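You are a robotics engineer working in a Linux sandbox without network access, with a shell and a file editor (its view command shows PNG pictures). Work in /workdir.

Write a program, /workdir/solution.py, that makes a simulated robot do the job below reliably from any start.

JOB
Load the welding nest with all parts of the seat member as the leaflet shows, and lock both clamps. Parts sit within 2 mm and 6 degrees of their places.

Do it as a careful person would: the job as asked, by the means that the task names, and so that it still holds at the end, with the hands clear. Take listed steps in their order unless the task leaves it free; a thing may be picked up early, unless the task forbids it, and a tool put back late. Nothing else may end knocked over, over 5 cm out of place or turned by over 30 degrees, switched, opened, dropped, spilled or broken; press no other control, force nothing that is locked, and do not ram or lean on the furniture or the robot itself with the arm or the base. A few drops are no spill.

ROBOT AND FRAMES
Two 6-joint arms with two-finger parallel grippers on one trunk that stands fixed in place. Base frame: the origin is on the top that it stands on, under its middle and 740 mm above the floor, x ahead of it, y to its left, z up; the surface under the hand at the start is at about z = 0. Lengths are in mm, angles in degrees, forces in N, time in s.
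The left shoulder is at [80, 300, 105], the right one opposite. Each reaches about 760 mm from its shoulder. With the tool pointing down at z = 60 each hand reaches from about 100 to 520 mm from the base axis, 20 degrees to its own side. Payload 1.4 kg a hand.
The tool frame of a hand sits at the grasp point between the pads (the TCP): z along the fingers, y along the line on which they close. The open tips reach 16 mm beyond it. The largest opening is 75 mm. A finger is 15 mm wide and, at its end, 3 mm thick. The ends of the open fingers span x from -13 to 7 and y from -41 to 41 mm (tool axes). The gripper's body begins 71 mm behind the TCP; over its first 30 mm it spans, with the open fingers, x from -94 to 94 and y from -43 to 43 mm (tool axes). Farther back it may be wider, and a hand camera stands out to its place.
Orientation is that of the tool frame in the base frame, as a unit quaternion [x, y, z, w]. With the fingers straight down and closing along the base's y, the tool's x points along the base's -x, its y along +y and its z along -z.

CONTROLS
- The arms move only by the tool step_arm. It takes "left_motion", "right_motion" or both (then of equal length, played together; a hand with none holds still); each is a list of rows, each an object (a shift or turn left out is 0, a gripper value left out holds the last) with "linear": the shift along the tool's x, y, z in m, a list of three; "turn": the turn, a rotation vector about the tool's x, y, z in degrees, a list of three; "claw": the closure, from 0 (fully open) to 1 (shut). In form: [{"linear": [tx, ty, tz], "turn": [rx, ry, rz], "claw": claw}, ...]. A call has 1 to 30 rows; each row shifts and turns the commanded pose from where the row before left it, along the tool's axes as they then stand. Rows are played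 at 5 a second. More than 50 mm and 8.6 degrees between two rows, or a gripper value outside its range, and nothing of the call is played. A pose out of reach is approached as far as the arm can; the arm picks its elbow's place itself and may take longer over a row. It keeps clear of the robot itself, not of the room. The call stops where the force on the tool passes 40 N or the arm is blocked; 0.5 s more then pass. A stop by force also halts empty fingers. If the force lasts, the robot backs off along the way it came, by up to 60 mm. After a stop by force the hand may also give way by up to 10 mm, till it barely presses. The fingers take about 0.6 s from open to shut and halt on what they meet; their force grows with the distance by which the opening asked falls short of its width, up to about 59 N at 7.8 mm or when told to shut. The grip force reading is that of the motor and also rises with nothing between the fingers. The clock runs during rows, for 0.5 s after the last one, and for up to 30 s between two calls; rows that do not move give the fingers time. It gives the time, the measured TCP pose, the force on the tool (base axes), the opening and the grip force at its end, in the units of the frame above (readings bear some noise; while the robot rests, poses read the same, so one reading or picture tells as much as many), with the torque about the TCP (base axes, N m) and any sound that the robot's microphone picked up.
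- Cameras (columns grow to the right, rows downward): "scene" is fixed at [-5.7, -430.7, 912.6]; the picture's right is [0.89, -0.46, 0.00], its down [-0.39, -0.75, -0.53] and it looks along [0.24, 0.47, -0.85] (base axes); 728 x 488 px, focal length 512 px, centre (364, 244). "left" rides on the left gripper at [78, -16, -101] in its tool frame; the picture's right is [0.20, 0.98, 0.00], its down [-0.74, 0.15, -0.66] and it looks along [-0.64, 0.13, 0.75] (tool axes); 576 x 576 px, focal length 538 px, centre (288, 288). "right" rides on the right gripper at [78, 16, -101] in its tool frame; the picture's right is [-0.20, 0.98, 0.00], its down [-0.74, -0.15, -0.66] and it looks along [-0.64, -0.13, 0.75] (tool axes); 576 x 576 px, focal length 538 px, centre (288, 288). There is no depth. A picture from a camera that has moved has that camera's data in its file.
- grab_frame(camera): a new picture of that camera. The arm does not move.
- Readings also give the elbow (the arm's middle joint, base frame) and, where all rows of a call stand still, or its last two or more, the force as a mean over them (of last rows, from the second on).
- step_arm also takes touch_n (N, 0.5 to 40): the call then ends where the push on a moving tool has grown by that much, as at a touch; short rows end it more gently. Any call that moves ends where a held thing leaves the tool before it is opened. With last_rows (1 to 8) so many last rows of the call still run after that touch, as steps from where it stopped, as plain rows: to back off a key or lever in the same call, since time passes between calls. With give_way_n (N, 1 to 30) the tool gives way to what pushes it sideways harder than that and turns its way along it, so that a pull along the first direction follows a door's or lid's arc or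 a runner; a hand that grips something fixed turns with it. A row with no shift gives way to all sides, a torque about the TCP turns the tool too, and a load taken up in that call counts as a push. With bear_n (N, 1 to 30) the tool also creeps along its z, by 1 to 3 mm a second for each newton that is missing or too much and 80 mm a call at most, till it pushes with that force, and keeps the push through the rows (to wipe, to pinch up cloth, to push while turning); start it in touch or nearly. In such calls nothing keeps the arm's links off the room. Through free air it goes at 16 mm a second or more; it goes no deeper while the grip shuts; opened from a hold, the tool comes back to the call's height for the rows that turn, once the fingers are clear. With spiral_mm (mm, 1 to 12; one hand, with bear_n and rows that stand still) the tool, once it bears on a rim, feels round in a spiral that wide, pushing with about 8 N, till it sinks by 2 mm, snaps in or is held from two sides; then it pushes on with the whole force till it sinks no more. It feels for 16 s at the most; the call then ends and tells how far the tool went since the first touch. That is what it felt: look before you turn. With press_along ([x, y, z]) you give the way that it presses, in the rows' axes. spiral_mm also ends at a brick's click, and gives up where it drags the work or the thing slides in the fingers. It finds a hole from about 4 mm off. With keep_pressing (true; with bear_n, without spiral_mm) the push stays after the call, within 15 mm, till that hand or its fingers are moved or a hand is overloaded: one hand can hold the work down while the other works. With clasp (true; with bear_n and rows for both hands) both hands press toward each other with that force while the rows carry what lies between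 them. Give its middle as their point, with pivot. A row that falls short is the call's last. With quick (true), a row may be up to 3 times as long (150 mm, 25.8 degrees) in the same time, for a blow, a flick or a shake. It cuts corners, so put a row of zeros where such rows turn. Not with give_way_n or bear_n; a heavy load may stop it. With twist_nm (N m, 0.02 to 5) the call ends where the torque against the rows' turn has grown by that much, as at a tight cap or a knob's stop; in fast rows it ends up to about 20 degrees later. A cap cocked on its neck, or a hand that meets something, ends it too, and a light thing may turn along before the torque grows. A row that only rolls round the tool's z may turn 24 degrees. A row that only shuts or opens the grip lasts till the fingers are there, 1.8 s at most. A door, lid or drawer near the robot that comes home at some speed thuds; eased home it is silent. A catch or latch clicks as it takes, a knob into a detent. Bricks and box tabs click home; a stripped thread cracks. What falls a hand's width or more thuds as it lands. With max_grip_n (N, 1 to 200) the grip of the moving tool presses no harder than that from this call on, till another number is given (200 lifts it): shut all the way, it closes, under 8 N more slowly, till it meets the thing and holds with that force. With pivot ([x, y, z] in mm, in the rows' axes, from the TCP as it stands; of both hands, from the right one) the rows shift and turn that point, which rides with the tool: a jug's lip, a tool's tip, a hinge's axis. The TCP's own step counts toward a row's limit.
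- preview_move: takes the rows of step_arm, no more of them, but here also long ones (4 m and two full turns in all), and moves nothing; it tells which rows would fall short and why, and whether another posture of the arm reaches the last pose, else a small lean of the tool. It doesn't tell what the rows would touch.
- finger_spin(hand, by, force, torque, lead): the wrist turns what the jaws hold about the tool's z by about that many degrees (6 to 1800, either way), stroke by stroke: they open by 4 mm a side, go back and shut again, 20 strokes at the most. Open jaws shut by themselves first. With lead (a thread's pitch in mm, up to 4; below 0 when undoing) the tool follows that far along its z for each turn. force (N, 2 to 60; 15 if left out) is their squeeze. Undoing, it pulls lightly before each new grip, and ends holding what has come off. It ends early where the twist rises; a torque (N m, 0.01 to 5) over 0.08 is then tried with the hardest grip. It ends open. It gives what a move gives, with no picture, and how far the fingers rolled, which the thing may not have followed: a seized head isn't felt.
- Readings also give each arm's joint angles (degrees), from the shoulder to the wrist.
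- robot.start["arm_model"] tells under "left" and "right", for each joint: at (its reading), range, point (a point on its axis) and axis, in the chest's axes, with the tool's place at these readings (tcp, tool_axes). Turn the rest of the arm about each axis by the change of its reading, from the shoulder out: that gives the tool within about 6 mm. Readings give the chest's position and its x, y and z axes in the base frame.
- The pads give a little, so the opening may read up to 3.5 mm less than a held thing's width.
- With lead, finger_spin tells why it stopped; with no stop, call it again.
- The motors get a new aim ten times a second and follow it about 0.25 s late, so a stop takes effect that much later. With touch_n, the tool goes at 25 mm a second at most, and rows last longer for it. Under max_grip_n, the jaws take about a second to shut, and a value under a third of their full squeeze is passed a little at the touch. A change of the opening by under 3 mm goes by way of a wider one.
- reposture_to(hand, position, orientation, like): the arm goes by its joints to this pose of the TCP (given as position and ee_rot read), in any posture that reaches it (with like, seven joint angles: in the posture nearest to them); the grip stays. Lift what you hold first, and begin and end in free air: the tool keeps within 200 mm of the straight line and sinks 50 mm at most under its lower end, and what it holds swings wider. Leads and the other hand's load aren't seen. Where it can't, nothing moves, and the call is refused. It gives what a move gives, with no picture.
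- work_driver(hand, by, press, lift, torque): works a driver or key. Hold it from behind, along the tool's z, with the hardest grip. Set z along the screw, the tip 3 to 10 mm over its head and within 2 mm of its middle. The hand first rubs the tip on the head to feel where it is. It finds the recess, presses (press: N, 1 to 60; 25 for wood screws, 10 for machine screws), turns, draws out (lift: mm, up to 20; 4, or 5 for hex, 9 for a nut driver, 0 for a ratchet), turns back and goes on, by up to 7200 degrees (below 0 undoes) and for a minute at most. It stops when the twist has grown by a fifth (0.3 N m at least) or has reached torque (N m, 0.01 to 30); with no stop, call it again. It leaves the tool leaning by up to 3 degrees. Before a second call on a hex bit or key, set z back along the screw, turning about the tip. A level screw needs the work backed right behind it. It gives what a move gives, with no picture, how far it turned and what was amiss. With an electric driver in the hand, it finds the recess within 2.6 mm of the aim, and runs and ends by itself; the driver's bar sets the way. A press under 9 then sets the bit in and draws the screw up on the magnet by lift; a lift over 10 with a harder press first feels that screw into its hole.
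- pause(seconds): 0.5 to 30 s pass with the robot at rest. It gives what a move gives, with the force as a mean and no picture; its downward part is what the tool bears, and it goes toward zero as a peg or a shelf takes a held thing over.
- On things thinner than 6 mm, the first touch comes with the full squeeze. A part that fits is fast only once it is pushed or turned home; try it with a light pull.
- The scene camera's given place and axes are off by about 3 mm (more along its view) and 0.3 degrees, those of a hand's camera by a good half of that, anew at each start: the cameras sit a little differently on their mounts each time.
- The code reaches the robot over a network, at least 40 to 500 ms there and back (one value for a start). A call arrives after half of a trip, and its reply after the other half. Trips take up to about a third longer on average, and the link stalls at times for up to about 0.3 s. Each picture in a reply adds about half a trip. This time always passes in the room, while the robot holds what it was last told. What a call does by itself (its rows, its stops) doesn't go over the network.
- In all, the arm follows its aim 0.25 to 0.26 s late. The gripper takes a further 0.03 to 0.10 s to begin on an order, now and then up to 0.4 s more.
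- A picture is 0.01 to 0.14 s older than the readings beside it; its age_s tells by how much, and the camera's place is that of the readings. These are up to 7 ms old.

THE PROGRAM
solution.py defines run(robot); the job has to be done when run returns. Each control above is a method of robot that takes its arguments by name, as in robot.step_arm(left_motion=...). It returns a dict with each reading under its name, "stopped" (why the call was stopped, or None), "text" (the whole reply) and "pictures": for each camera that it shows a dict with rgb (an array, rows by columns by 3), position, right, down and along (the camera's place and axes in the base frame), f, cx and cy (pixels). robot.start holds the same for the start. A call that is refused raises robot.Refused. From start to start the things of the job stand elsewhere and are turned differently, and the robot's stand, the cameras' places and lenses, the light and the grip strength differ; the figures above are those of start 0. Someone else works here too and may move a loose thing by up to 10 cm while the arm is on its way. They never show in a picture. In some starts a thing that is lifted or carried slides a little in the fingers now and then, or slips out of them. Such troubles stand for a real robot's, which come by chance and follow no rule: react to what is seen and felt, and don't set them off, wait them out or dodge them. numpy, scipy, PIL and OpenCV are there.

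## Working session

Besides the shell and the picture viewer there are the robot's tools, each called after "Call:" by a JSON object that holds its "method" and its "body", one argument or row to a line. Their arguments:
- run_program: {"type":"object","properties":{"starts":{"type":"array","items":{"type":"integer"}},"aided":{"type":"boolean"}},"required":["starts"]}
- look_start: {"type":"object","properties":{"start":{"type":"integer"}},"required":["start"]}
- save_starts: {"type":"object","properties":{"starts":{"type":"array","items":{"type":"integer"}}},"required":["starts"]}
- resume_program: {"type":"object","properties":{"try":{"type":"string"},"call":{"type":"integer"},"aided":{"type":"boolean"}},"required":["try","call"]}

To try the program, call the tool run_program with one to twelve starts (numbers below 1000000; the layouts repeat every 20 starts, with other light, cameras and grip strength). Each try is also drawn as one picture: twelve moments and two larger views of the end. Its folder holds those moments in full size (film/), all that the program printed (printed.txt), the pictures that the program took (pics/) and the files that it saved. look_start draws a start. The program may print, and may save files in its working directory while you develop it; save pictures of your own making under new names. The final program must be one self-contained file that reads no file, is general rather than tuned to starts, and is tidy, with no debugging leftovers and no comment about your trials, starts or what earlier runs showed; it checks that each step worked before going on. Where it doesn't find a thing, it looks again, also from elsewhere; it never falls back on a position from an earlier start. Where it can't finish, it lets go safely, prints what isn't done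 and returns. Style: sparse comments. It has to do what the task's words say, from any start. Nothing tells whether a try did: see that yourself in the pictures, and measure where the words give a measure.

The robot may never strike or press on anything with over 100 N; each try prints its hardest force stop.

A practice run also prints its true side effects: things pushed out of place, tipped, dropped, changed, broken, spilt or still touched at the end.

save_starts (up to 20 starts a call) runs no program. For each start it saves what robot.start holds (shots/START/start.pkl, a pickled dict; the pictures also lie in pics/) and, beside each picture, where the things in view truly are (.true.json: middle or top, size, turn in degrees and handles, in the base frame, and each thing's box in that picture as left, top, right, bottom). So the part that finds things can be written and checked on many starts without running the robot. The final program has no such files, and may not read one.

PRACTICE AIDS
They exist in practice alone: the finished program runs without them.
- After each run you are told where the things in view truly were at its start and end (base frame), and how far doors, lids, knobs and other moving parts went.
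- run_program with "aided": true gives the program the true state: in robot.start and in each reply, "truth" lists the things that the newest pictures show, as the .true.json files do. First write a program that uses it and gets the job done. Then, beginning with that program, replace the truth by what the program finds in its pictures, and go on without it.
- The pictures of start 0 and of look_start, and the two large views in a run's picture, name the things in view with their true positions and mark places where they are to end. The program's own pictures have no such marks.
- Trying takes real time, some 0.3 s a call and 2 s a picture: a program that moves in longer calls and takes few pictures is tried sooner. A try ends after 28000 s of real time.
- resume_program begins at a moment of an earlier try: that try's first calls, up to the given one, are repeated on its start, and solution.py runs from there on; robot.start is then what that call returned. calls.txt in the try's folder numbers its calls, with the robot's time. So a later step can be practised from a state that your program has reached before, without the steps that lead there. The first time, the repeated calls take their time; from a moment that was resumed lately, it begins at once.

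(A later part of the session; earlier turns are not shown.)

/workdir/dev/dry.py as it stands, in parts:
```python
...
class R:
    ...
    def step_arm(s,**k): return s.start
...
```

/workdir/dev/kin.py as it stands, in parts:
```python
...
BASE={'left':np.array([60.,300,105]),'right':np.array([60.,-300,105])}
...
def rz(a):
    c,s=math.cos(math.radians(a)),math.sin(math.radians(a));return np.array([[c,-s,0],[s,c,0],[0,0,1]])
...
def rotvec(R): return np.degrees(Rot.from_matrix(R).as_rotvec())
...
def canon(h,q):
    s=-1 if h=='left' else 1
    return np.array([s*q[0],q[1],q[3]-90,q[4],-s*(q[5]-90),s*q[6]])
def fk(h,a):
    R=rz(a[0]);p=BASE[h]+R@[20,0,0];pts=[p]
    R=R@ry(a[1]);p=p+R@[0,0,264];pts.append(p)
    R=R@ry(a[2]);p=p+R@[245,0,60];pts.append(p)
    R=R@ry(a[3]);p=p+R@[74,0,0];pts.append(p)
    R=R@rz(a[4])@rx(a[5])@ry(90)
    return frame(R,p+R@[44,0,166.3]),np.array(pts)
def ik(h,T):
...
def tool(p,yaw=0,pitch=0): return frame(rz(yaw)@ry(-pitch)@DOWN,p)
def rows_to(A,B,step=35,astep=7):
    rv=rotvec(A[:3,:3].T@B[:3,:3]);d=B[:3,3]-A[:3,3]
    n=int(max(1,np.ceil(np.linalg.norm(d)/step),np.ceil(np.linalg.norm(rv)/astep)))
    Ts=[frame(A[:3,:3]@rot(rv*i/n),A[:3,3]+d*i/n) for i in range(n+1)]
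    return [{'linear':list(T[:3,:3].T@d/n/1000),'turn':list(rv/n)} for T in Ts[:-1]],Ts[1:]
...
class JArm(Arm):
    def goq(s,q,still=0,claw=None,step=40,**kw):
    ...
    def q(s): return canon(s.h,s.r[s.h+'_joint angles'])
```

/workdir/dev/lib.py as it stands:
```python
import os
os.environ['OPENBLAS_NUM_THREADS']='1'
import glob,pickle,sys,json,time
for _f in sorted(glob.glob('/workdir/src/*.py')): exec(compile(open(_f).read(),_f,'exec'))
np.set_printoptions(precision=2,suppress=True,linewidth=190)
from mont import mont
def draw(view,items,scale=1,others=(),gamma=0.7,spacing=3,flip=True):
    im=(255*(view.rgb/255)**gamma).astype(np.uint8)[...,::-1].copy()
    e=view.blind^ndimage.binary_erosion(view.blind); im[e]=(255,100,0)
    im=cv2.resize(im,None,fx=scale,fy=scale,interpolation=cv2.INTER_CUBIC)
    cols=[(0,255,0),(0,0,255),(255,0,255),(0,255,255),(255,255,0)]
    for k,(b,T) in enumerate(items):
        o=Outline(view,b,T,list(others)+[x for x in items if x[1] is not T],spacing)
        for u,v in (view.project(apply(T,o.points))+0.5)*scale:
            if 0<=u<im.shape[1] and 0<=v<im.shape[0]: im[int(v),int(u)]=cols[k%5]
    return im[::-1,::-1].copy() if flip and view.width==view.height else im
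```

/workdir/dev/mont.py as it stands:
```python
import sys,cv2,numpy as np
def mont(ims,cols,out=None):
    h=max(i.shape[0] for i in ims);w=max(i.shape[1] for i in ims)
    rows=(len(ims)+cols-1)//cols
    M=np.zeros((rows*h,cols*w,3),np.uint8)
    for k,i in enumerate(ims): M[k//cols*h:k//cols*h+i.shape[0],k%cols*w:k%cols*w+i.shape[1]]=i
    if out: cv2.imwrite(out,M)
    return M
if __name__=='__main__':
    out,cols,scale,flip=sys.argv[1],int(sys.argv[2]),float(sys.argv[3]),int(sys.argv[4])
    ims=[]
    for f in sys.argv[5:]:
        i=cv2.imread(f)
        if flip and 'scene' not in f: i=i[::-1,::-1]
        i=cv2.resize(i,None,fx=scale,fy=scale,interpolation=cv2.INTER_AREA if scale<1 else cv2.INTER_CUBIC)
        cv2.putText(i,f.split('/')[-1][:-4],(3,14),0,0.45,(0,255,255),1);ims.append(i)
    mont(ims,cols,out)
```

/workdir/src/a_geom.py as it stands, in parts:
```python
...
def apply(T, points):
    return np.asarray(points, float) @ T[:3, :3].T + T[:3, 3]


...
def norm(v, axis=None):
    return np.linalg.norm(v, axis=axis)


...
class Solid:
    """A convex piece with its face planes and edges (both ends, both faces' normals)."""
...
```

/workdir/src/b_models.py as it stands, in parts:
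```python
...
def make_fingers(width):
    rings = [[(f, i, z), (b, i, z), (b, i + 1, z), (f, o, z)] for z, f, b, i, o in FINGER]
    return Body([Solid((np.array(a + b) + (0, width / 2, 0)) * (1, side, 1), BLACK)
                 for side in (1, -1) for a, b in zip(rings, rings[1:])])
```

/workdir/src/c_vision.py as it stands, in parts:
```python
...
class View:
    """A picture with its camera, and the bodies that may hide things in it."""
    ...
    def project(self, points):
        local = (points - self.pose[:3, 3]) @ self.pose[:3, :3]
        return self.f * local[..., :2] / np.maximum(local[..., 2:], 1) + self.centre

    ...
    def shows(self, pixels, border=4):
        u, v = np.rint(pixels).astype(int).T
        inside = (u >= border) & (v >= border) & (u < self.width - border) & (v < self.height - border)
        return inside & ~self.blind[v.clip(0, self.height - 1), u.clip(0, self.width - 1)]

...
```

```bash
cd /workdir; cat > solution.py <<'E'
import sys,pickle; sys.path.insert(0,'/workdir/dev')
from kin import *
BAND=np.array([.4,1.2,1.25,1.25,1.1,1.0])
class A2(JArm):
    def play(s,aims,still=0):
        Ts=[s.cmd]+[fk(s.h,a)[0] for a in aims]
        rows=[]
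        for a,b in zip(Ts,Ts[1:]):
            D=np.linalg.inv(a)@b;rows.append({'linear':list(D[:3,3]/1000),'turn':list(rotvec(D[:3,:3]))})
        s.r=s.robot.step_arm(**{s.h+'_motion':rows+[{}]*still});s.cmd=Ts[-1]
        s.log.append(dict(tag=s.tag,aims=np.array(aims),q=s.q(),p=s.r[s.h+'_position'],F=s.r[s.h+'_wrist_force'],t=s.r['clock'],goal=s.goal))
def run(robot):
    a=A2(robot,'left');a.log=[];h='left'
    rng=np.random.default_rng(3)
    a.goq(np.r_[0,ik('left',tool([330,300,280],0,32))[1:]]);a.goq(np.r_[75,ik('left',tool([330,300,280],0,32))[1:]])
    for trial in range(4):
        az=rng.uniform(65,80);r=[255,300,350,380][trial]
        def Q(z): return ik(h,tool(np.r_[(BASE[h]+rz(az)@[r,0,0])[:2],z],az-[90,70,50,50][trial],0))
        top,low=Q(125),Q(105);a.goal=low
        a.goq(top+[3,-3,-2,1,3,3])
        d=np.sign(np.round(low-top,2))
        a.tag='hover';a.play([top+[1,-1,-1,1,1,1],top-BAND*[1,-1,-1,1,1,1]]);stay=(ik(h,a.cmd)-top)*(d==0)
        for rep in range(4):
            a.tag='up';a.play([top+stay-d*BAND]*2)
            a.tag='down';a.play([Q(z)+stay+d*BAND for z in(120,115,110,105)])
        a.tag='wait';a.play([ik(h,a.cmd)],10)
        a.tag='up';a.play([top+stay-d*BAND]*2)
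        for z in range(122,97,-3):
            a.tag='step';a.goal=Q(z);a.play([Q(z)+stay+d*BAND])
        a.goal=low
        for rep in range(4):
            a.tag='off';a.play([low+BAND*rng.choice([-1.6,1.6],6)])
            sg=rng.choice([-1,1],6)
            a.tag='dither';a.play([low+BAND*sg*(-1)**k*x for k,x in enumerate(np.linspace(1.1,0,14))])
        for rep in range(3):
            a.tag='off';a.play([low+BAND*rng.choice([-1.6,1.6],6)])
            for k in range(4):
                e=low-a.q();cur=ik(h,a.cmd)
                a.tag=f'pulse{k}';a.play([low+BAND*np.clip(e/.25,-1,1)]*2)
    pickle.dump(a.log,open('log.pkl','wb'))
E
python3 - <<'E'
import json
for s in range(20):
    T=json.load(open(f'/workdir/shots/{s}/pics/000_scene.true.json'))['things']
    print(s,[t['pivot'] for t in T if t['name']=='red nest clamp'],end=' ')
E
```

```text
0 [[387.0, 154.0, 93.0]] 1 [[387.0, 104.0, 93.0]] 2 [[387.0, 254.0, 93.0]] 3 [[387.0, 354.0, 93.0]] 4 [[387.0, 354.0, 93.0]] 5 [[387.0, 354.0, 93.0]] 6 [[387.0, 254.0, 93.0]] 7 [[387.0, -146.0, 93.0]] 8 [[387.0, 354.0, 93.0]] 9 [[387.0, 254.0, 93.0]] 10 [[387.0, -146.0, 93.0]] 11 [[337.0, 4.0, 93.0]] 12 [[387.0, 354.0, 93.0]] 13 [[387.0, 254.0, 93.0]] 14 [[387.0, 254.0, 93.0]] 15 [[387.0, -46.0, 93.0]] 16 [[387.0, 154.0, 93.0]] 17 [[337.0, 304.0, 93.0]] 18 [[387.0, -146.0, 93.0]] 19 [[387.0, -146.0, 93.0]] 
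```

Call:
{"method": "run_program", "body": {
  "starts": [7,0],
  "aided": true
}}

```text
start 7: the program crashed; ended at 172 s after 117 calls; force stops 0; side effects: none; picture: runs/007_start7/film.png
truly, at the start (base frame, mm): narrow channel middle [177.0, 18.0, 9.0], turned -88.0 degrees; flanged pressing middle [358.0, 216.0, 18.0], turned 161.0 degrees; crush tube middle [455.0, -149.0, 16.0], turned 118.0 degrees; seat bracket middle [187.0, -199.0, 15.0], turned 69.0 degrees; crush tube middle [540.0, -225.0, 16.0], turned -79.0 degrees; seat bracket middle [354.0, -423.0, 15.0], turned -171.0 degrees; yellow weld nut middle [512.0, -383.0, 5.0], turned 39.0 degrees; yellow weld nut middle [84.0, -596.0, 5.0], turned 6.0 degrees; yellow weld nut middle [258.0, -373.0, 5.0], turned 68.0 degrees; yellow weld nut middle [212.0, -411.0, 5.0], turned -115.0 degrees; orange nest clamp middle [417.0, -254.0, 106.0], turned to 98.0 degrees (shut -3.0, open 98.0); red nest clamp middle [417.0, -146.0, 106.0], turned to 98.0 degrees (shut -3.0, open 98.0); notebook middle [730.0, 350.0, 7.0], turned -98.0 degrees; leaflet middle [700.0, -252.0, 133.0], turned -86.0 degrees
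truly, at the end (base frame, mm): narrow channel middle [177.0, 18.0, 9.0], turned -88.0 degrees; flanged pressing middle [358.0, 216.0, 18.0], turned 161.0 degrees; crush tube middle [455.0, -149.0, 16.0], turned 118.0 degrees; seat bracket middle [187.0, -199.0, 15.0], turned 69.0 degrees; crush tube middle [540.0, -225.0, 16.0], turned -79.0 degrees; seat bracket middle [354.0, -423.0, 15.0], turned -171.0 degrees; yellow weld nut middle [512.0, -383.0, 5.0], turned 39.0 degrees; yellow weld nut middle [84.0, -596.0, 5.0], turned 6.0 degrees; yellow weld nut middle [258.0, -373.0, 5.0], turned 68.0 degrees; yellow weld nut middle [212.0, -411.0, 5.0], turned -115.0 degrees; orange nest clamp middle [417.0, -254.0, 106.0], turned to 98.0 degrees (shut -3.0, open 98.0); red nest clamp middle [417.0, -146.0, 106.0], turned to 98.0 degrees (shut -3.0, open 98.0); leaflet middle [700.0, -252.0, 133.0], turned -86.0 degrees
truly, parts that move: orange nest clamp turns from -3 (shut) to 98 (open) degrees: 98 at the start, 98 to 98 on the way, 98 at the end; red nest clamp turns from -3 (shut) to 98 (open) degrees: 98 at the start, 98 to 98 on the way, 98 at the end
Traceback (most recent call last):
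  File "solution.py", line 34, in run
    a.tag='dither';a.play([low+BAND*sg*(-1)**k*x for k,x in enumerate(np.linspace(1.1,0,14))])
                   ~~~~~~^^^^^^^^^^^^^^^^^^^^^^^^^^^^^^^^^^^^^^^^^^^^^^^^^^^^^^^^^^^^^^^^^^^^^
  File "solution.py", line 10, in play
    s.r=s.robot.step_arm(**{s.h+'_motion':rows+[{}]*still});s.cmd=Ts[-1]
        ~~~~~~~~~~~~~~~~^^^^^^^^^^^^^^^^^^^^^^^^^^^^^^^^^^^
Refused: row 1 steps farther than a row can; nothing moved

start 0: the program crashed; ended at 148 s after 117 calls; force stops 0; side effects: none; picture: runs/007_start0/film.png
truly, at the start (base frame, mm): narrow channel middle [132.0, 75.0, 9.0], turned -68.0 degrees; short stiffener middle [441.0, 422.0, 16.0], turned -177.0 degrees; flanged pressing middle [260.0, 389.0, 18.0], turned -70.0 degrees; seat bracket middle [503.0, 207.0, 15.0], turned 16.0 degrees; seat bracket middle [230.0, -145.0, 15.0], turned 81.0 degrees; yellow weld nut middle [199.0, -319.0, 5.0], turned 26.0 degrees; yellow weld nut middle [306.0, -106.0, 5.0], turned 12.0 degrees; yellow weld nut middle [506.0, 52.0, 5.0], turned -76.0 degrees; yellow weld nut middle [60.0, -113.0, 5.0], turned 172.0 degrees; red nest clamp middle [417.0, 154.0, 106.0], turned to 98.0 degrees (shut -3.0, open 98.0); orange nest clamp middle [417.0, 46.0, 106.0], turned to 98.0 degrees (shut -3.0, open 98.0); leaflet middle [696.0, 137.0, 133.0], turned -89.0 degrees
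truly, at the end (base frame, mm): narrow channel middle [132.0, 75.0, 9.0], turned -68.0 degrees; short stiffener middle [441.0, 422.0, 16.0], turned -177.0 degrees; flanged pressing middle [260.0, 389.0, 18.0], turned -70.0 degrees; seat bracket middle [503.0, 207.0, 15.0], turned 16.0 degrees; seat bracket middle [230.0, -145.0, 15.0], turned 81.0 degrees; yellow weld nut middle [199.0, -319.0, 5.0], turned 26.0 degrees; yellow weld nut middle [306.0, -106.0, 5.0], turned 12.0 degrees; yellow weld nut middle [506.0, 52.0, 5.0], turned -76.0 degrees; yellow weld nut middle [60.0, -113.0, 5.0], turned 172.0 degrees; orange nest clamp middle [417.0, 46.0, 106.0], turned to 98.0 degrees (shut -3.0, open 98.0); red nest clamp middle [417.0, 154.0, 106.0], turned to 98.0 degrees (shut -3.0, open 98.0)
truly, parts that move: red nest clamp turns from -3 (shut) to 98 (open) degrees: 98 at the start, 98 to 98 on the way, 98 at the end; orange nest clamp turns from -3 (shut) to 98 (open) degrees: 98 at the start, 98 to 98 on the way, 98 at the end
Traceback (most recent call last):
  File "solution.py", line 34, in run
    a.tag='dither';a.play([low+BAND*sg*(-1)**k*x for k,x in enumerate(np.linspace(1.1,0,14))])
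                   ~~~~~~^^^^^^^^^^^^^^^^^^^^^^^^^^^^^^^^^^^^^^^^^^^^^^^^^^^^^^^^^^^^^^^^^^^^^
  File "solution.py", line 10, in play
    s.r=s.robot.step_arm(**{s.h+'_motion':rows+[{}]*still});s.cmd=Ts[-1]
        ~~~~~~~~~~~~~~~~^^^^^^^^^^^^^^^^^^^^^^^^^^^^^^^^^^^
Refused: row 1 steps farther than a row can; nothing moved
```

```bash
cd /workdir; python3 - <<'E'
s=open('solution.py').read()
a=s.index("        for rep in range(4):\n            a.tag='off'");b=s.index("        for rep in range(3):")
open('solution.py','w').write(s[:a]+s[b:])
E
```

```text
(no output)
```

Call:
{"method": "run_program", "body": {
  "starts": [7,0],
  "aided": true
}}

```text
start 7: the program crashed; ended at 42 s after 30 calls; force stops 0; side effects: none; picture: runs/008_start7/film.png
truly, at the start (base frame, mm): narrow channel middle [177.0, 18.0, 9.0], turned -88.0 degrees; flanged pressing middle [358.0, 216.0, 18.0], turned 161.0 degrees; crush tube middle [455.0, -149.0, 16.0], turned 118.0 degrees; seat bracket middle [187.0, -199.0, 15.0], turned 69.0 degrees; crush tube middle [540.0, -225.0, 16.0], turned -79.0 degrees; seat bracket middle [354.0, -423.0, 15.0], turned -171.0 degrees; yellow weld nut middle [512.0, -383.0, 5.0], turned 39.0 degrees; yellow weld nut middle [84.0, -596.0, 5.0], turned 6.0 degrees; yellow weld nut middle [258.0, -373.0, 5.0], turned 68.0 degrees; yellow weld nut middle [212.0, -411.0, 5.0], turned -115.0 degrees; orange nest clamp middle [417.0, -254.0, 106.0], turned to 98.0 degrees (shut -3.0, open 98.0); red nest clamp middle [417.0, -146.0, 106.0], turned to 98.0 degrees (shut -3.0, open 98.0); notebook middle [730.0, 350.0, 7.0], turned -98.0 degrees; leaflet middle [700.0, -252.0, 133.0], turned -86.0 degrees
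truly, at the end (base frame, mm): narrow channel middle [177.0, 18.0, 9.0], turned -88.0 degrees; flanged pressing middle [358.0, 216.0, 18.0], turned 161.0 degrees; crush tube middle [455.0, -149.0, 16.0], turned 118.0 degrees; seat bracket middle [187.0, -199.0, 15.0], turned 69.0 degrees; crush tube middle [540.0, -225.0, 16.0], turned -79.0 degrees; seat bracket middle [354.0, -423.0, 15.0], turned -171.0 degrees; yellow weld nut middle [512.0, -383.0, 5.0], turned 39.0 degrees; yellow weld nut middle [84.0, -596.0, 5.0], turned 6.0 degrees; yellow weld nut middle [258.0, -373.0, 5.0], turned 68.0 degrees; yellow weld nut middle [212.0, -411.0, 5.0], turned -115.0 degrees; orange nest clamp middle [417.0, -254.0, 106.0], turned to 98.0 degrees (shut -3.0, open 98.0); red nest clamp middle [417.0, -146.0, 106.0], turned to 98.0 degrees (shut -3.0, open 98.0); leaflet middle [700.0, -252.0, 133.0], turned -86.0 degrees
truly, parts that move: orange nest clamp turns from -3 (shut) to 98 (open) degrees: 98 at the start, 98 to 98 on the way, 98 at the end; red nest clamp turns from -3 (shut) to 98 (open) degrees: 98 at the start, 98 to 98 on the way, 98 at the end
Traceback (most recent call last):
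  File "solution.py", line 35, in run
    a.tag=f'pulse{k}';a.play([low+BAND*np.clip(e/.25,-1,1)]*2)
                      ~~~~~~^^^^^^^^^^^^^^^^^^^^^^^^^^^^^^^^^^
  File "solution.py", line 10, in play
    s.r=s.robot.step_arm(**{s.h+'_motion':rows+[{}]*still});s.cmd=Ts[-1]
        ~~~~~~~~~~~~~~~~^^^^^^^^^^^^^^^^^^^^^^^^^^^^^^^^^^^
Refused: row 1 steps farther than a row can; nothing moved

start 0: the program crashed; ended at 35 s after 30 calls; force stops 0; side effects: none; picture: runs/008_start0/film.png
truly, at the start (base frame, mm): narrow channel middle [132.0, 75.0, 9.0], turned -68.0 degrees; short stiffener middle [441.0, 422.0, 16.0], turned -177.0 degrees; flanged pressing middle [260.0, 389.0, 18.0], turned -70.0 degrees; seat bracket middle [503.0, 207.0, 15.0], turned 16.0 degrees; seat bracket middle [230.0, -145.0, 15.0], turned 81.0 degrees; yellow weld nut middle [199.0, -319.0, 5.0], turned 26.0 degrees; yellow weld nut middle [306.0, -106.0, 5.0], turned 12.0 degrees; yellow weld nut middle [506.0, 52.0, 5.0], turned -76.0 degrees; yellow weld nut middle [60.0, -113.0, 5.0], turned 172.0 degrees; red nest clamp middle [417.0, 154.0, 106.0], turned to 98.0 degrees (shut -3.0, open 98.0); orange nest clamp middle [417.0, 46.0, 106.0], turned to 98.0 degrees (shut -3.0, open 98.0); leaflet middle [696.0, 137.0, 133.0], turned -89.0 degrees
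truly, at the end (base frame, mm): narrow channel middle [132.0, 75.0, 9.0], turned -68.0 degrees; short stiffener middle [441.0, 422.0, 16.0], turned -177.0 degrees; flanged pressing middle [260.0, 389.0, 18.0], turned -70.0 degrees; seat bracket middle [503.0, 207.0, 15.0], turned 16.0 degrees; seat bracket middle [230.0, -145.0, 15.0], turned 81.0 degrees; yellow weld nut middle [199.0, -319.0, 5.0], turned 26.0 degrees; yellow weld nut middle [306.0, -106.0, 5.0], turned 12.0 degrees; yellow weld nut middle [506.0, 52.0, 5.0], turned -76.0 degrees; yellow weld nut middle [60.0, -113.0, 5.0], turned 172.0 degrees; orange nest clamp middle [417.0, 46.0, 106.0], turned to 98.0 degrees (shut -3.0, open 98.0); red nest clamp middle [417.0, 154.0, 106.0], turned to 98.0 degrees (shut -3.0, open 98.0)
truly, parts that move: red nest clamp turns from -3 (shut) to 98 (open) degrees: 98 at the start, 98 to 98 on the way, 98 at the end; orange nest clamp turns from -3 (shut) to 98 (open) degrees: 98 at the start, 98 to 98 on the way, 98 at the end
Traceback (most recent call last):
  File "solution.py", line 35, in run
    a.tag=f'pulse{k}';a.play([low+BAND*np.clip(e/.25,-1,1)]*2)
                      ~~~~~~^^^^^^^^^^^^^^^^^^^^^^^^^^^^^^^^^^
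  File "solution.py", line 10, in play
    s.r=s.robot.step_arm(**{s.h+'_motion':rows+[{}]*still});s.cmd=Ts[-1]
        ~~~~~~~~~~~~~~~~^^^^^^^^^^^^^^^^^^^^^^^^^^^^^^^^^^^
Refused: row 1 steps farther than a row can; nothing moved
```

```bash
cd /workdir; cat > dev/an2.py <<'E'
from kin import *
import pickle
for s in (0,7):
    L=pickle.load(open(f'runs/008_start{s}/log.pkl','rb'))
    print('start',s)
    for l in L[:74] if s==0 else L[74:111]:
        if l['tag'] in('up','off'):continue
        G=fk('left',l['goal'])[0];e=rz(-l['goal'][0])@(l['p']-G[:3,3])
        print(f"{l['tag']:7}",np.round(e,1),np.round(l['q']-l['goal'],1))
E
python3 dev/an2.py
```

```text
Traceback (most recent call last):
  File "/workdir/dev/an2.py", line 4, in <module>
    L=pickle.load(open(f'runs/008_start{s}/log.pkl','rb'))
                  ~~~~^^^^^^^^^^^^^^^^^^^^^^^^^^^^^^^^^^^
FileNotFoundError: [Errno 2] No such file or directory: 'runs/008_start0/log.pkl'
```

```bash
cd /workdir; python3 - <<'E'
s=open('solution.py').read()
s=s.replace("D=np.linalg.inv(a)@b;rows.append({'linear':list(D[:3,3]/1000),'turn':list(rotvec(D[:3,:3]))})","rows+=rows_to(a,b,48,8.4)[0]")
open('solution.py','w').write(s)
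E
sed -i "s/for s in (0,7)/for s in (0,)/;s/runs\/008/runs\/009/;s/L\[:74\] if s==0 else L\[74:111\]/L[:102]/" dev/an2.py
```

```text
(no output)
```

Call:
{"method": "run_program", "body": {
  "starts": [0],
  "aided": true
}}

```text
start 0: the program ran to its end; ended at 158 s after 146 calls; force stops 0; side effects: none; picture: runs/009_start0/film.png
truly, at the start (base frame, mm): narrow channel middle [132.0, 75.0, 9.0], turned -68.0 degrees; short stiffener middle [441.0, 422.0, 16.0], turned -177.0 degrees; flanged pressing middle [260.0, 389.0, 18.0], turned -70.0 degrees; seat bracket middle [503.0, 207.0, 15.0], turned 16.0 degrees; seat bracket middle [230.0, -145.0, 15.0], turned 81.0 degrees; yellow weld nut middle [199.0, -319.0, 5.0], turned 26.0 degrees; yellow weld nut middle [306.0, -106.0, 5.0], turned 12.0 degrees; yellow weld nut middle [506.0, 52.0, 5.0], turned -76.0 degrees; yellow weld nut middle [60.0, -113.0, 5.0], turned 172.0 degrees; red nest clamp middle [417.0, 154.0, 106.0], turned to 98.0 degrees (shut -3.0, open 98.0); orange nest clamp middle [417.0, 46.0, 106.0], turned to 98.0 degrees (shut -3.0, open 98.0); leaflet middle [696.0, 137.0, 133.0], turned -89.0 degrees
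truly, at the end (base frame, mm): narrow channel middle [132.0, 75.0, 9.0], turned -68.0 degrees; short stiffener middle [441.0, 422.0, 16.0], turned -177.0 degrees; flanged pressing middle [260.0, 389.0, 18.0], turned -70.0 degrees; seat bracket middle [503.0, 207.0, 15.0], turned 16.0 degrees; seat bracket middle [230.0, -145.0, 15.0], turned 81.0 degrees; yellow weld nut middle [199.0, -319.0, 5.0], turned 26.0 degrees; yellow weld nut middle [306.0, -106.0, 5.0], turned 12.0 degrees; yellow weld nut middle [506.0, 52.0, 5.0], turned -76.0 degrees; yellow weld nut middle [60.0, -113.0, 5.0], turned 172.0 degrees; orange nest clamp middle [417.0, 46.0, 106.0], turned to 98.0 degrees (shut -3.0, open 98.0); red nest clamp middle [417.0, 154.0, 106.0], turned to 98.0 degrees (shut -3.0, open 98.0)
truly, parts that move: red nest clamp turns from -3 (shut) to 98 (open) degrees: 98 at the start, 98 to 98 on the way, 98 at the end; orange nest clamp turns from -3 (shut) to 98 (open) degrees: 98 at the start, 98 to 98 on the way, 98 at the end
```

```bash
cd /workdir; python3 dev/an2.py
```

```text
start 0
hover   [-2.8  0.3 17.4] [-0.2 -0.1 -3.8  4.6  0.3 -0.2]
down    [-4.3 -0.9 -3.7] [-0.2 -0.2  1.1 -0.3 -0.  -0.7]
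down    [-3.1 -0.8 -2.8] [-0.1  0.1  0.6 -0.  -0.  -0.6]
down    [-2.9 -1.2 -2.5] [-0.2  0.2  0.5  0.1 -0.1 -0.6]
down    [-3.2 -1.1 -3.4] [-0.2  0.1  0.7 -0.1 -0.1 -0.6]
wait    [-2.6 -1.1 -3.7] [-0.2  0.1  0.8 -0.3 -0.1 -0.6]
step    [-4.  -1.1 -2.1] [-0.2 -0.2  0.7  0.1 -0.1 -0.7]
step    [-2.7 -1.5 -2.6] [-0.2 -0.1  0.6 -0.  -0.1 -0.7]
step    [-3.3 -1.4 -2.9] [-0.2 -0.1  0.8 -0.1 -0.1 -0.7]
step    [-3.  -1.2 -2.7] [-0.2 -0.2  0.7 -0.1 -0.1 -0.7]
step    [-2.8 -1.3 -3.1] [-0.2 -0.   0.7 -0.2 -0.1 -0.7]
step    [-2.8 -1.4 -3.2] [-0.2 -0.1  0.7 -0.3 -0.1 -0.7]
step    [-2.4 -1.2 -3.1] [-0.2  0.1  0.7 -0.3 -0.1 -0.7]
step    [-2.1 -1.2 -3.1] [-0.2  0.1  0.6 -0.3 -0.1 -0.7]
step    [-2.9 -1.2 -3.2] [-0.2  0.   0.7 -0.2 -0.1 -0.7]
pulse0  [-4.2  0.1 -4.9] [ 0.1 -0.1  1.2 -0.3 -0.1 -0. ]
pulse1  [-3.3 -0.6 -2.7] [-0.2 -0.1  0.7 -0.   0.1 -0. ]
pulse2  [-0.4  0.1 -0.9] [ 0.  -0.1  0.3 -0.2 -0.  -0. ]
pulse3  [-0.7 -0.2 -0.7] [ 0.  -0.1  0.3 -0.1  0.1 -0. ]
pulse0  [-3.2  0.8 -3.4] [ 0.1  0.3  0.6  0.1  0.1 -0. ]
pulse1  [ 0.7 -0.4  0.1] [-0.2 -0.   0.  -0.1  0.2 -0. ]
pulse2  [-0.1  0.9 -0.1] [ 0.  -0.   0.  -0.   0.2 -0. ]
pulse3  [ 0.3  0.  -0.2] [-0.1 -0.   0.  -0.1  0.2 -0. ]
pulse0  [-0.9 -0.  -1.8] [ 0.  -0.1  0.5 -0.4 -0.1 -0. ]
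pulse1  [-2.2 -0.8  0.1] [-0.1 -0.1  0.   0.4 -0.2 -0.1]
pulse2  [ 0.8 -0.7  0. ] [-0.1 -0.1  0.1 -0.3 -0.1 -0.1]
pulse3  [-0.4 -0.4  0.1] [ 0.  -0.1  0.  -0.  -0.2 -0.1]
hover   [-3.1  0.6 17.8] [ 0.  -0.2 -3.6  4.5  0.2 -0. ]
down    [-3.1 -0.3 -2.7] [-0.1 -0.1  0.9 -0.2 -0.  -0.6]
down    [-3.8 -0.9 -2.1] [-0.2 -0.4  1.1 -0.3 -0.  -0.6]
down    [-3.1 -0.5 -2.2] [-0.1 -0.4  1.1 -0.5 -0.  -0.5]
down    [-1.4 -1.  -2.1] [-0.2  0.2  0.3  0.  -0.  -0.6]
wait    [-0.5 -1.1 -2.6] [-0.2  0.3  0.3 -0.3 -0.  -0.6]
step    [-1.9 -1.4 -4. ] [-0.2  0.1  0.9 -0.5 -0.  -0.6]
step    [-1.4 -1.3 -3.8] [-0.2  0.1  0.9 -0.6 -0.  -0.6]
step    [-1.2 -1.1 -3.3] [-0.2  0.1  0.6 -0.5 -0.  -0.6]
step    [-1.2 -1.3 -3.5] [-0.2  0.1  0.7 -0.5 -0.  -0.6]
step    [-1.3 -1.3 -2.8] [-0.2  0.1  0.5 -0.4 -0.  -0.6]
step    [-0.8 -1.2 -3.1] [-0.2  0.1  0.6 -0.5 -0.  -0.6]
step    [-1.1 -1.1 -2.7] [-0.2  0.1  0.5 -0.4 -0.  -0.6]
step    [-1.5 -1.3 -3. ] [-0.2  0.   0.7 -0.4 -0.  -0.6]
step    [-1.3 -1.2 -2.3] [-0.2  0.1  0.5 -0.3 -0.  -0.6]
pulse0  [-3.7 -0.5 -3.4] [-0.1 -0.2  1.  -0.3 -0.  -0.3]
pulse1  [-1.6  0.4 -0.1] [ 0.   0.   0.2  0.1  0.2 -0. ]
pulse2  [-0.6 -0.3 -0.2] [-0.1 -0.1  0.2 -0.1 -0.  -0.1]
pulse3  [-1.   0.4 -0. ] [-0.1 -0.1  0.2  0.   0.2 -0. ]
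pulse0  [ 2.2  0.2 -1.9] [ 0.   0.4 -0.  -0.5  0.1  0.1]
pulse1  [ 0.6  0.5 -0.6] [ 0.   0.1 -0.  -0.2  0.1 -0. ]
pulse2  [ 0.7  0.3 -0.9] [-0.1  0.2  0.1 -0.2  0.1 -0. ]
pulse3  [ 0.7  0.7 -0.6] [ 0.   0.1 -0.  -0.2  0.1 -0. ]
pulse0  [ 2.   0.7 -0.3] [ 0.   0.4 -0.3 -0.1  0.1  0.2]
pulse1  [-1.7 -0.  -2.1] [-0.1  0.2  0.3  0.   0.2 -0.2]
pulse2  [-0.8  0.2 -1.7] [-0.1  0.2  0.3 -0.1  0.1  0.1]
pulse3  [-0.8  0.5 -1. ] [ 0.   0.1  0.2  0.   0.2 -0. ]
hover   [-1.3 -0.2 16.3] [-0.1  0.2 -3.8  4.   0.2  0.1]
down    [-2.5 -1.1 -3. ] [-0.1 -0.   0.8 -0.2 -0.1 -0.2]
down    [-1.  -1.4 -1.9] [-0.1 -0.   0.5 -0.3 -0.2 -0.4]
down    [-1.5 -1.7 -0.9] [-0.1 -0.   0.2  0.1 -0.2 -0.4]
down    [-1.2 -1.6 -1.4] [-0.1 -0.   0.3 -0.1 -0.2 -0.4]
wait    [-0.6 -1.7 -1.7] [-0.1 -0.   0.4 -0.4 -0.2 -0.4]
step    [-1.4 -2.  -2.3] [-0.2 -0.2  0.7 -0.5 -0.2 -0.5]
step    [-1.2 -1.6 -1.7] [-0.1 -0.1  0.6 -0.3 -0.2 -0.5]
step    [ 0.  -1.7 -0.5] [-0.1 -0.1  0.2 -0.2 -0.2 -0.5]
step    [ 0.  -1.6  0.2] [-0.1 -0.1  0.  -0.1 -0.2 -0.5]
step    [-1.  -2.1 -1.3] [-0.2 -0.   0.3 -0.1 -0.2 -0.5]
step    [-0.1 -1.9 -0.3] [-0.2 -0.   0.2 -0.2 -0.2 -0.5]
step    [-0.5 -2.  -0.2] [-0.2 -0.   0.2 -0.  -0.2 -0.5]
step    [ 0.2 -1.9 -0. ] [-0.1 -0.   0.1 -0.2 -0.2 -0.5]
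step    [-0.2 -1.8 -0. ] [-0.1 -0.2  0.1 -0.2 -0.2 -0.5]
pulse0  [ 0.5 -0.5 -2. ] [-0.   0.6 -0.3  0.1 -0.1 -0.1]
pulse1  [-3.6 -1.1 -4.1] [-0.2  0.1  1.1 -0.2  0.1 -0.2]
pulse2  [ 1.4 -0.1  0.8] [-0.   0.1 -0.4  0.  -0.1 -0.1]
pulse3  [-2.4 -0.  -3.2] [-0.   0.1  0.7 -0.2 -0.  -0.1]
pulse0  [ 1.5  0.3 -0.3] [-0.   0.4 -0.4  0.  -0.  -0. ]
pulse1  [-1.6 -0.5 -2.5] [-0.   0.3  0.2  0.1 -0.1 -0.1]
pulse2  [-1.1 -0.5 -2.2] [-0.   0.3  0.2  0.  -0.  -0. ]
pulse3  [-1.1 -0.4 -2.1] [-0.   0.3  0.1  0.1 -0.1 -0.1]
pulse0  [-4.9  0.3 -5. ] [ 0.1  0.3  0.9  0.2 -0.  -0.1]
```

```bash
cd /workdir; cat > dev/grip0.py <<'E'
from lib import *
import kin
ims=[]
def wire(im,v,T,pts,col,S):
    for p,q,_,_ in Solid(pts,0).edges:
        a,b=(v.project(apply(T,[p,q]))+.5)*S;cv2.line(im,tuple(a.astype(int)),tuple(b.astype(int)),col,1,cv2.LINE_AA)
c=[]
for s in range(20):
    st=pickle.load(open(f'shots/{s}/start.pkl','rb'))
    for h in('left','right'): c.append((View(st['pictures']['scene']),h,kin.canon(h,st[h+'_joint angles'])))
for s in(0,3,7,9,11,15):
    for l in pickle.load(open(f'runs/006_start{s}/log.pkl','rb')):
        if l['tag']=='scene': c+=[(View(l['pic']),h,l['q'][h]) for h in l['q']]
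out=[]
for v,h,q in c:
    T,pts=kin.fk(h,q);m=apply(T,[-20,0,-90]);px=v.project(m)
    if v.shows(px[None],75)[0]: out.append((v.f/norm(m-v.pose[:3,3]),v,T,px,pts))
out.sort(key=lambda x:-x[0])
for _,v,T,px,pts in out[:4]+out[8::8][:2]:
    S=4;im=cv2.resize((255*(v.rgb/255)**.55).astype(np.uint8)[...,::-1],None,fx=S,fy=S,interpolation=cv2.INTER_CUBIC)
    wire(im,v,T,box((-94,94),(-43,43),(-101,-71)),(0,255,0),S)
    for s in make_fingers(75).solids: wire(im,v,T,s.points,(0,0,255),S)
    for p in pts: cv2.circle(im,tuple(((v.project(p)+.5)*S).astype(int)),4,(255,0,0),-1)
    x,y=(px*S).astype(int);ims.append(im[y-300:y+300,x-300:x+300])
mont(ims,3,'tmp/m.png')
E
python3 dev/grip0.py
```

```text
(no output)
```

View /workdir/tmp/m.png

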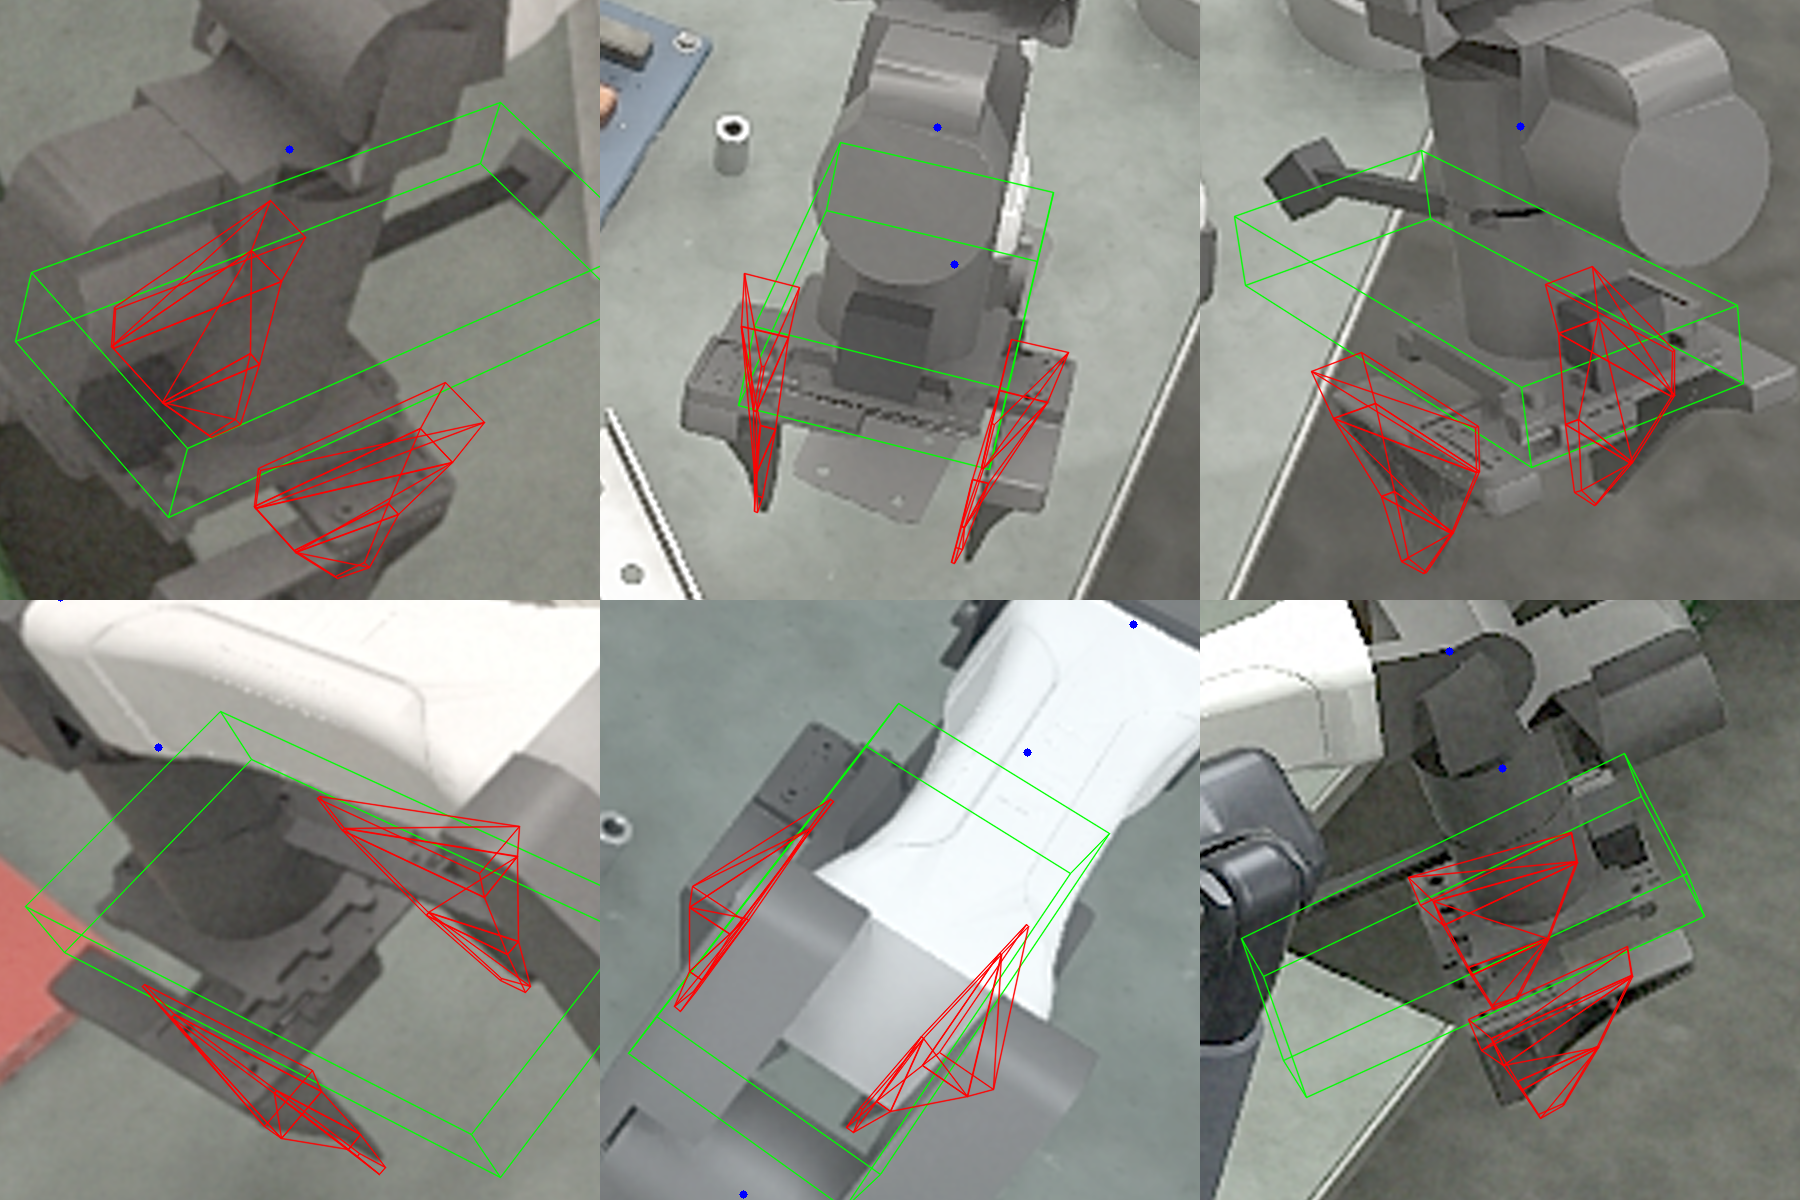

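```bash
cd /workdir; cat dev/cal2.py; python3 dev/cal2.py 2>&1 | tail -32 | cut -c1-260
```

```text
from kin import *
import pickle
out=pickle.load(open('tmp/cal1.pkl','rb'))
def jac(h,q):
    T=fk(h,q)[0];return np.array([np.r_[(fk(h,q+d)[0][:3,3]-T[:3,3]),rotvec(fk(h,q+d)[0][:3,:3]@T[:3,:3].T)] for d in np.eye(6)*0.01]).T/0.01
W=np.array([1,1,1,4,4,4.])
for name,use in dict(off='o',offtool='ot',offb='ob',offbg='obg',offbgw='obgw',all='otbg',allw='otbgw').items():
    A=[];b=[]
    for k,(s,res) in enumerate(out.items()):
        for r in res:
            J=jac(r['h'],r['q']);a=np.zeros((6,15*6+9));R=r['T'][:3,:3]
            a[:,15*k:15*k+6]=J
            if 't' in use: a[:3,15*k+6:15*k+9]=R;a[3:,15*k+9:15*k+12]=R
            if 'w' in use: a[:3,15*k+12:15*k+15]=np.eye(3)
            if 'b' in use: a[:,90:96]=J*np.clip((r['cmd']-r['q'])/np.array([.2,.5,.5,.5,.5,.5]),-1,1)
            if 'g' in use:
                T,p=fk(r['h'],r['q']);u=rz(r['q'][0])[:,0];c=np.array([(p[0]+p[1])/2,(p[1]+p[2])/2,(p[3]*2+T[:3,3])/3])@u;m=np.array([1.3,1,1.1])
                for j in range(3): a[:,96+j]=J[:,j+1]*(m[j:]*(c[j:]-p[j]@u)).sum()*.00981
            A.append(a*W[:,None]);b.append(W*np.r_[r['true'][:3,3]-r['T'][:3,3],rotvec(r['true'][:3,:3]@R.T)])
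    A=np.vstack(A);b=np.concatenate(b);x=np.linalg.solve(A.T@A+np.eye(99)*.05,A.T@b)
    print(name,(A@x-b).reshape(-1,6).std(0)/W,x[90:])
    if name in('offbg','allw'):print(x[:90].reshape(6,15))
off [0.85 0.89 0.8  0.31 0.24 0.18] [0. 0. 0. 0. 0. 0. 0. 0. 0.]
offtool [0.77 0.74 0.65 0.14 0.18 0.18] [0. 0. 0. 0. 0. 0. 0. 0. 0.]
offb [0.75 0.66 0.82 0.28 0.19 0.13] [-0.16 -0.08 -0.02 -0.11 -0.12 -0.02  0.    0.    0.  ]
offbg [0.72 0.62 0.82 0.28 0.19 0.13] [-0.16 -0.07 -0.03 -0.1  -0.12 -0.03 -0.03  0.25  0.81]
[[-0.04  0.02  0.11 -0.5   0.75 -0.63  0.    0.    0.    0.    0.    0.    0.    0.    0.  ]
 [-0.83 -1.99  1.05 -2.06  1.24  0.66  0.    0.    0.    0.    0.    0.    0.    0.    0.  ]
 [-0.19 -0.93  0.67 -1.55  0.36  0.18  0.    0.    0.    0.    0.    0.    0.    0.    0.  ]
 [ 0.77  0.46 -0.54  0.11 -0.55 -0.79  0.    0.    0.    0.    0.    0.    0.    0.    0.  ]
 [-0.5   1.31 -0.86  0.8  -1.91 -1.56  0.    0.    0.    0.    0.    0.    0.    0.    0.  ]
 [-1.73  0.21 -0.17  0.41  1.73 -1.21  0.    0.    0.    0.    0.    0.    0.    0.    0.  ]]
offbgw [0.61 0.57 0.74 0.27 0.18 0.13] [-0.18 -0.08 -0.03 -0.1  -0.12 -0.03 -0.1   0.27  0.45]
all [0.58 0.51 0.55 0.08 0.14 0.13] [-0.16 -0.04 -0.02 -0.11 -0.11 -0.03  0.09  0.85  0.27]
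allw [0.54 0.45 0.48 0.08 0.13 0.13] [-0.17 -0.04 -0.02 -0.1  -0.11 -0.03  0.09  0.72  0.23]
[[ 0.2   0.04 -3.46  0.99  0.32 -0.    0.95  1.01  3.22 -0.65 -0.1  -0.4  -1.7  -0.5  -1.52]
 [-0.51 -0.76 -1.55 -2.48  0.88  0.75  0.55  0.69 -1.22 -0.6   0.25  0.23 -6.01 -1.07  1.68]
 [-0.38 -0.5  -2.34 -0.71  0.8   0.08 -0.09 -0.03  1.37  0.79 -0.   -0.1  -1.44 -1.09 -0.34]
 [ 0.28 -0.27 -2.56  1.12 -1.04 -0.77  0.14  0.28  0.89 -0.85  0.04 -0.51  4.3   1.68 -1.2 ]
 [ 0.08 -0.11 -2.56  1.8  -1.43 -0.53  0.36 -0.75  1.94  0.67 -0.17 -0.44  6.59  1.77 -1.71]
 [-0.82 -0.18 -3.01  1.53  2.06 -0.18  0.79 -0.57  2.3   0.56 -0.13 -0.12  4.06 -3.41 -1.21]]
```

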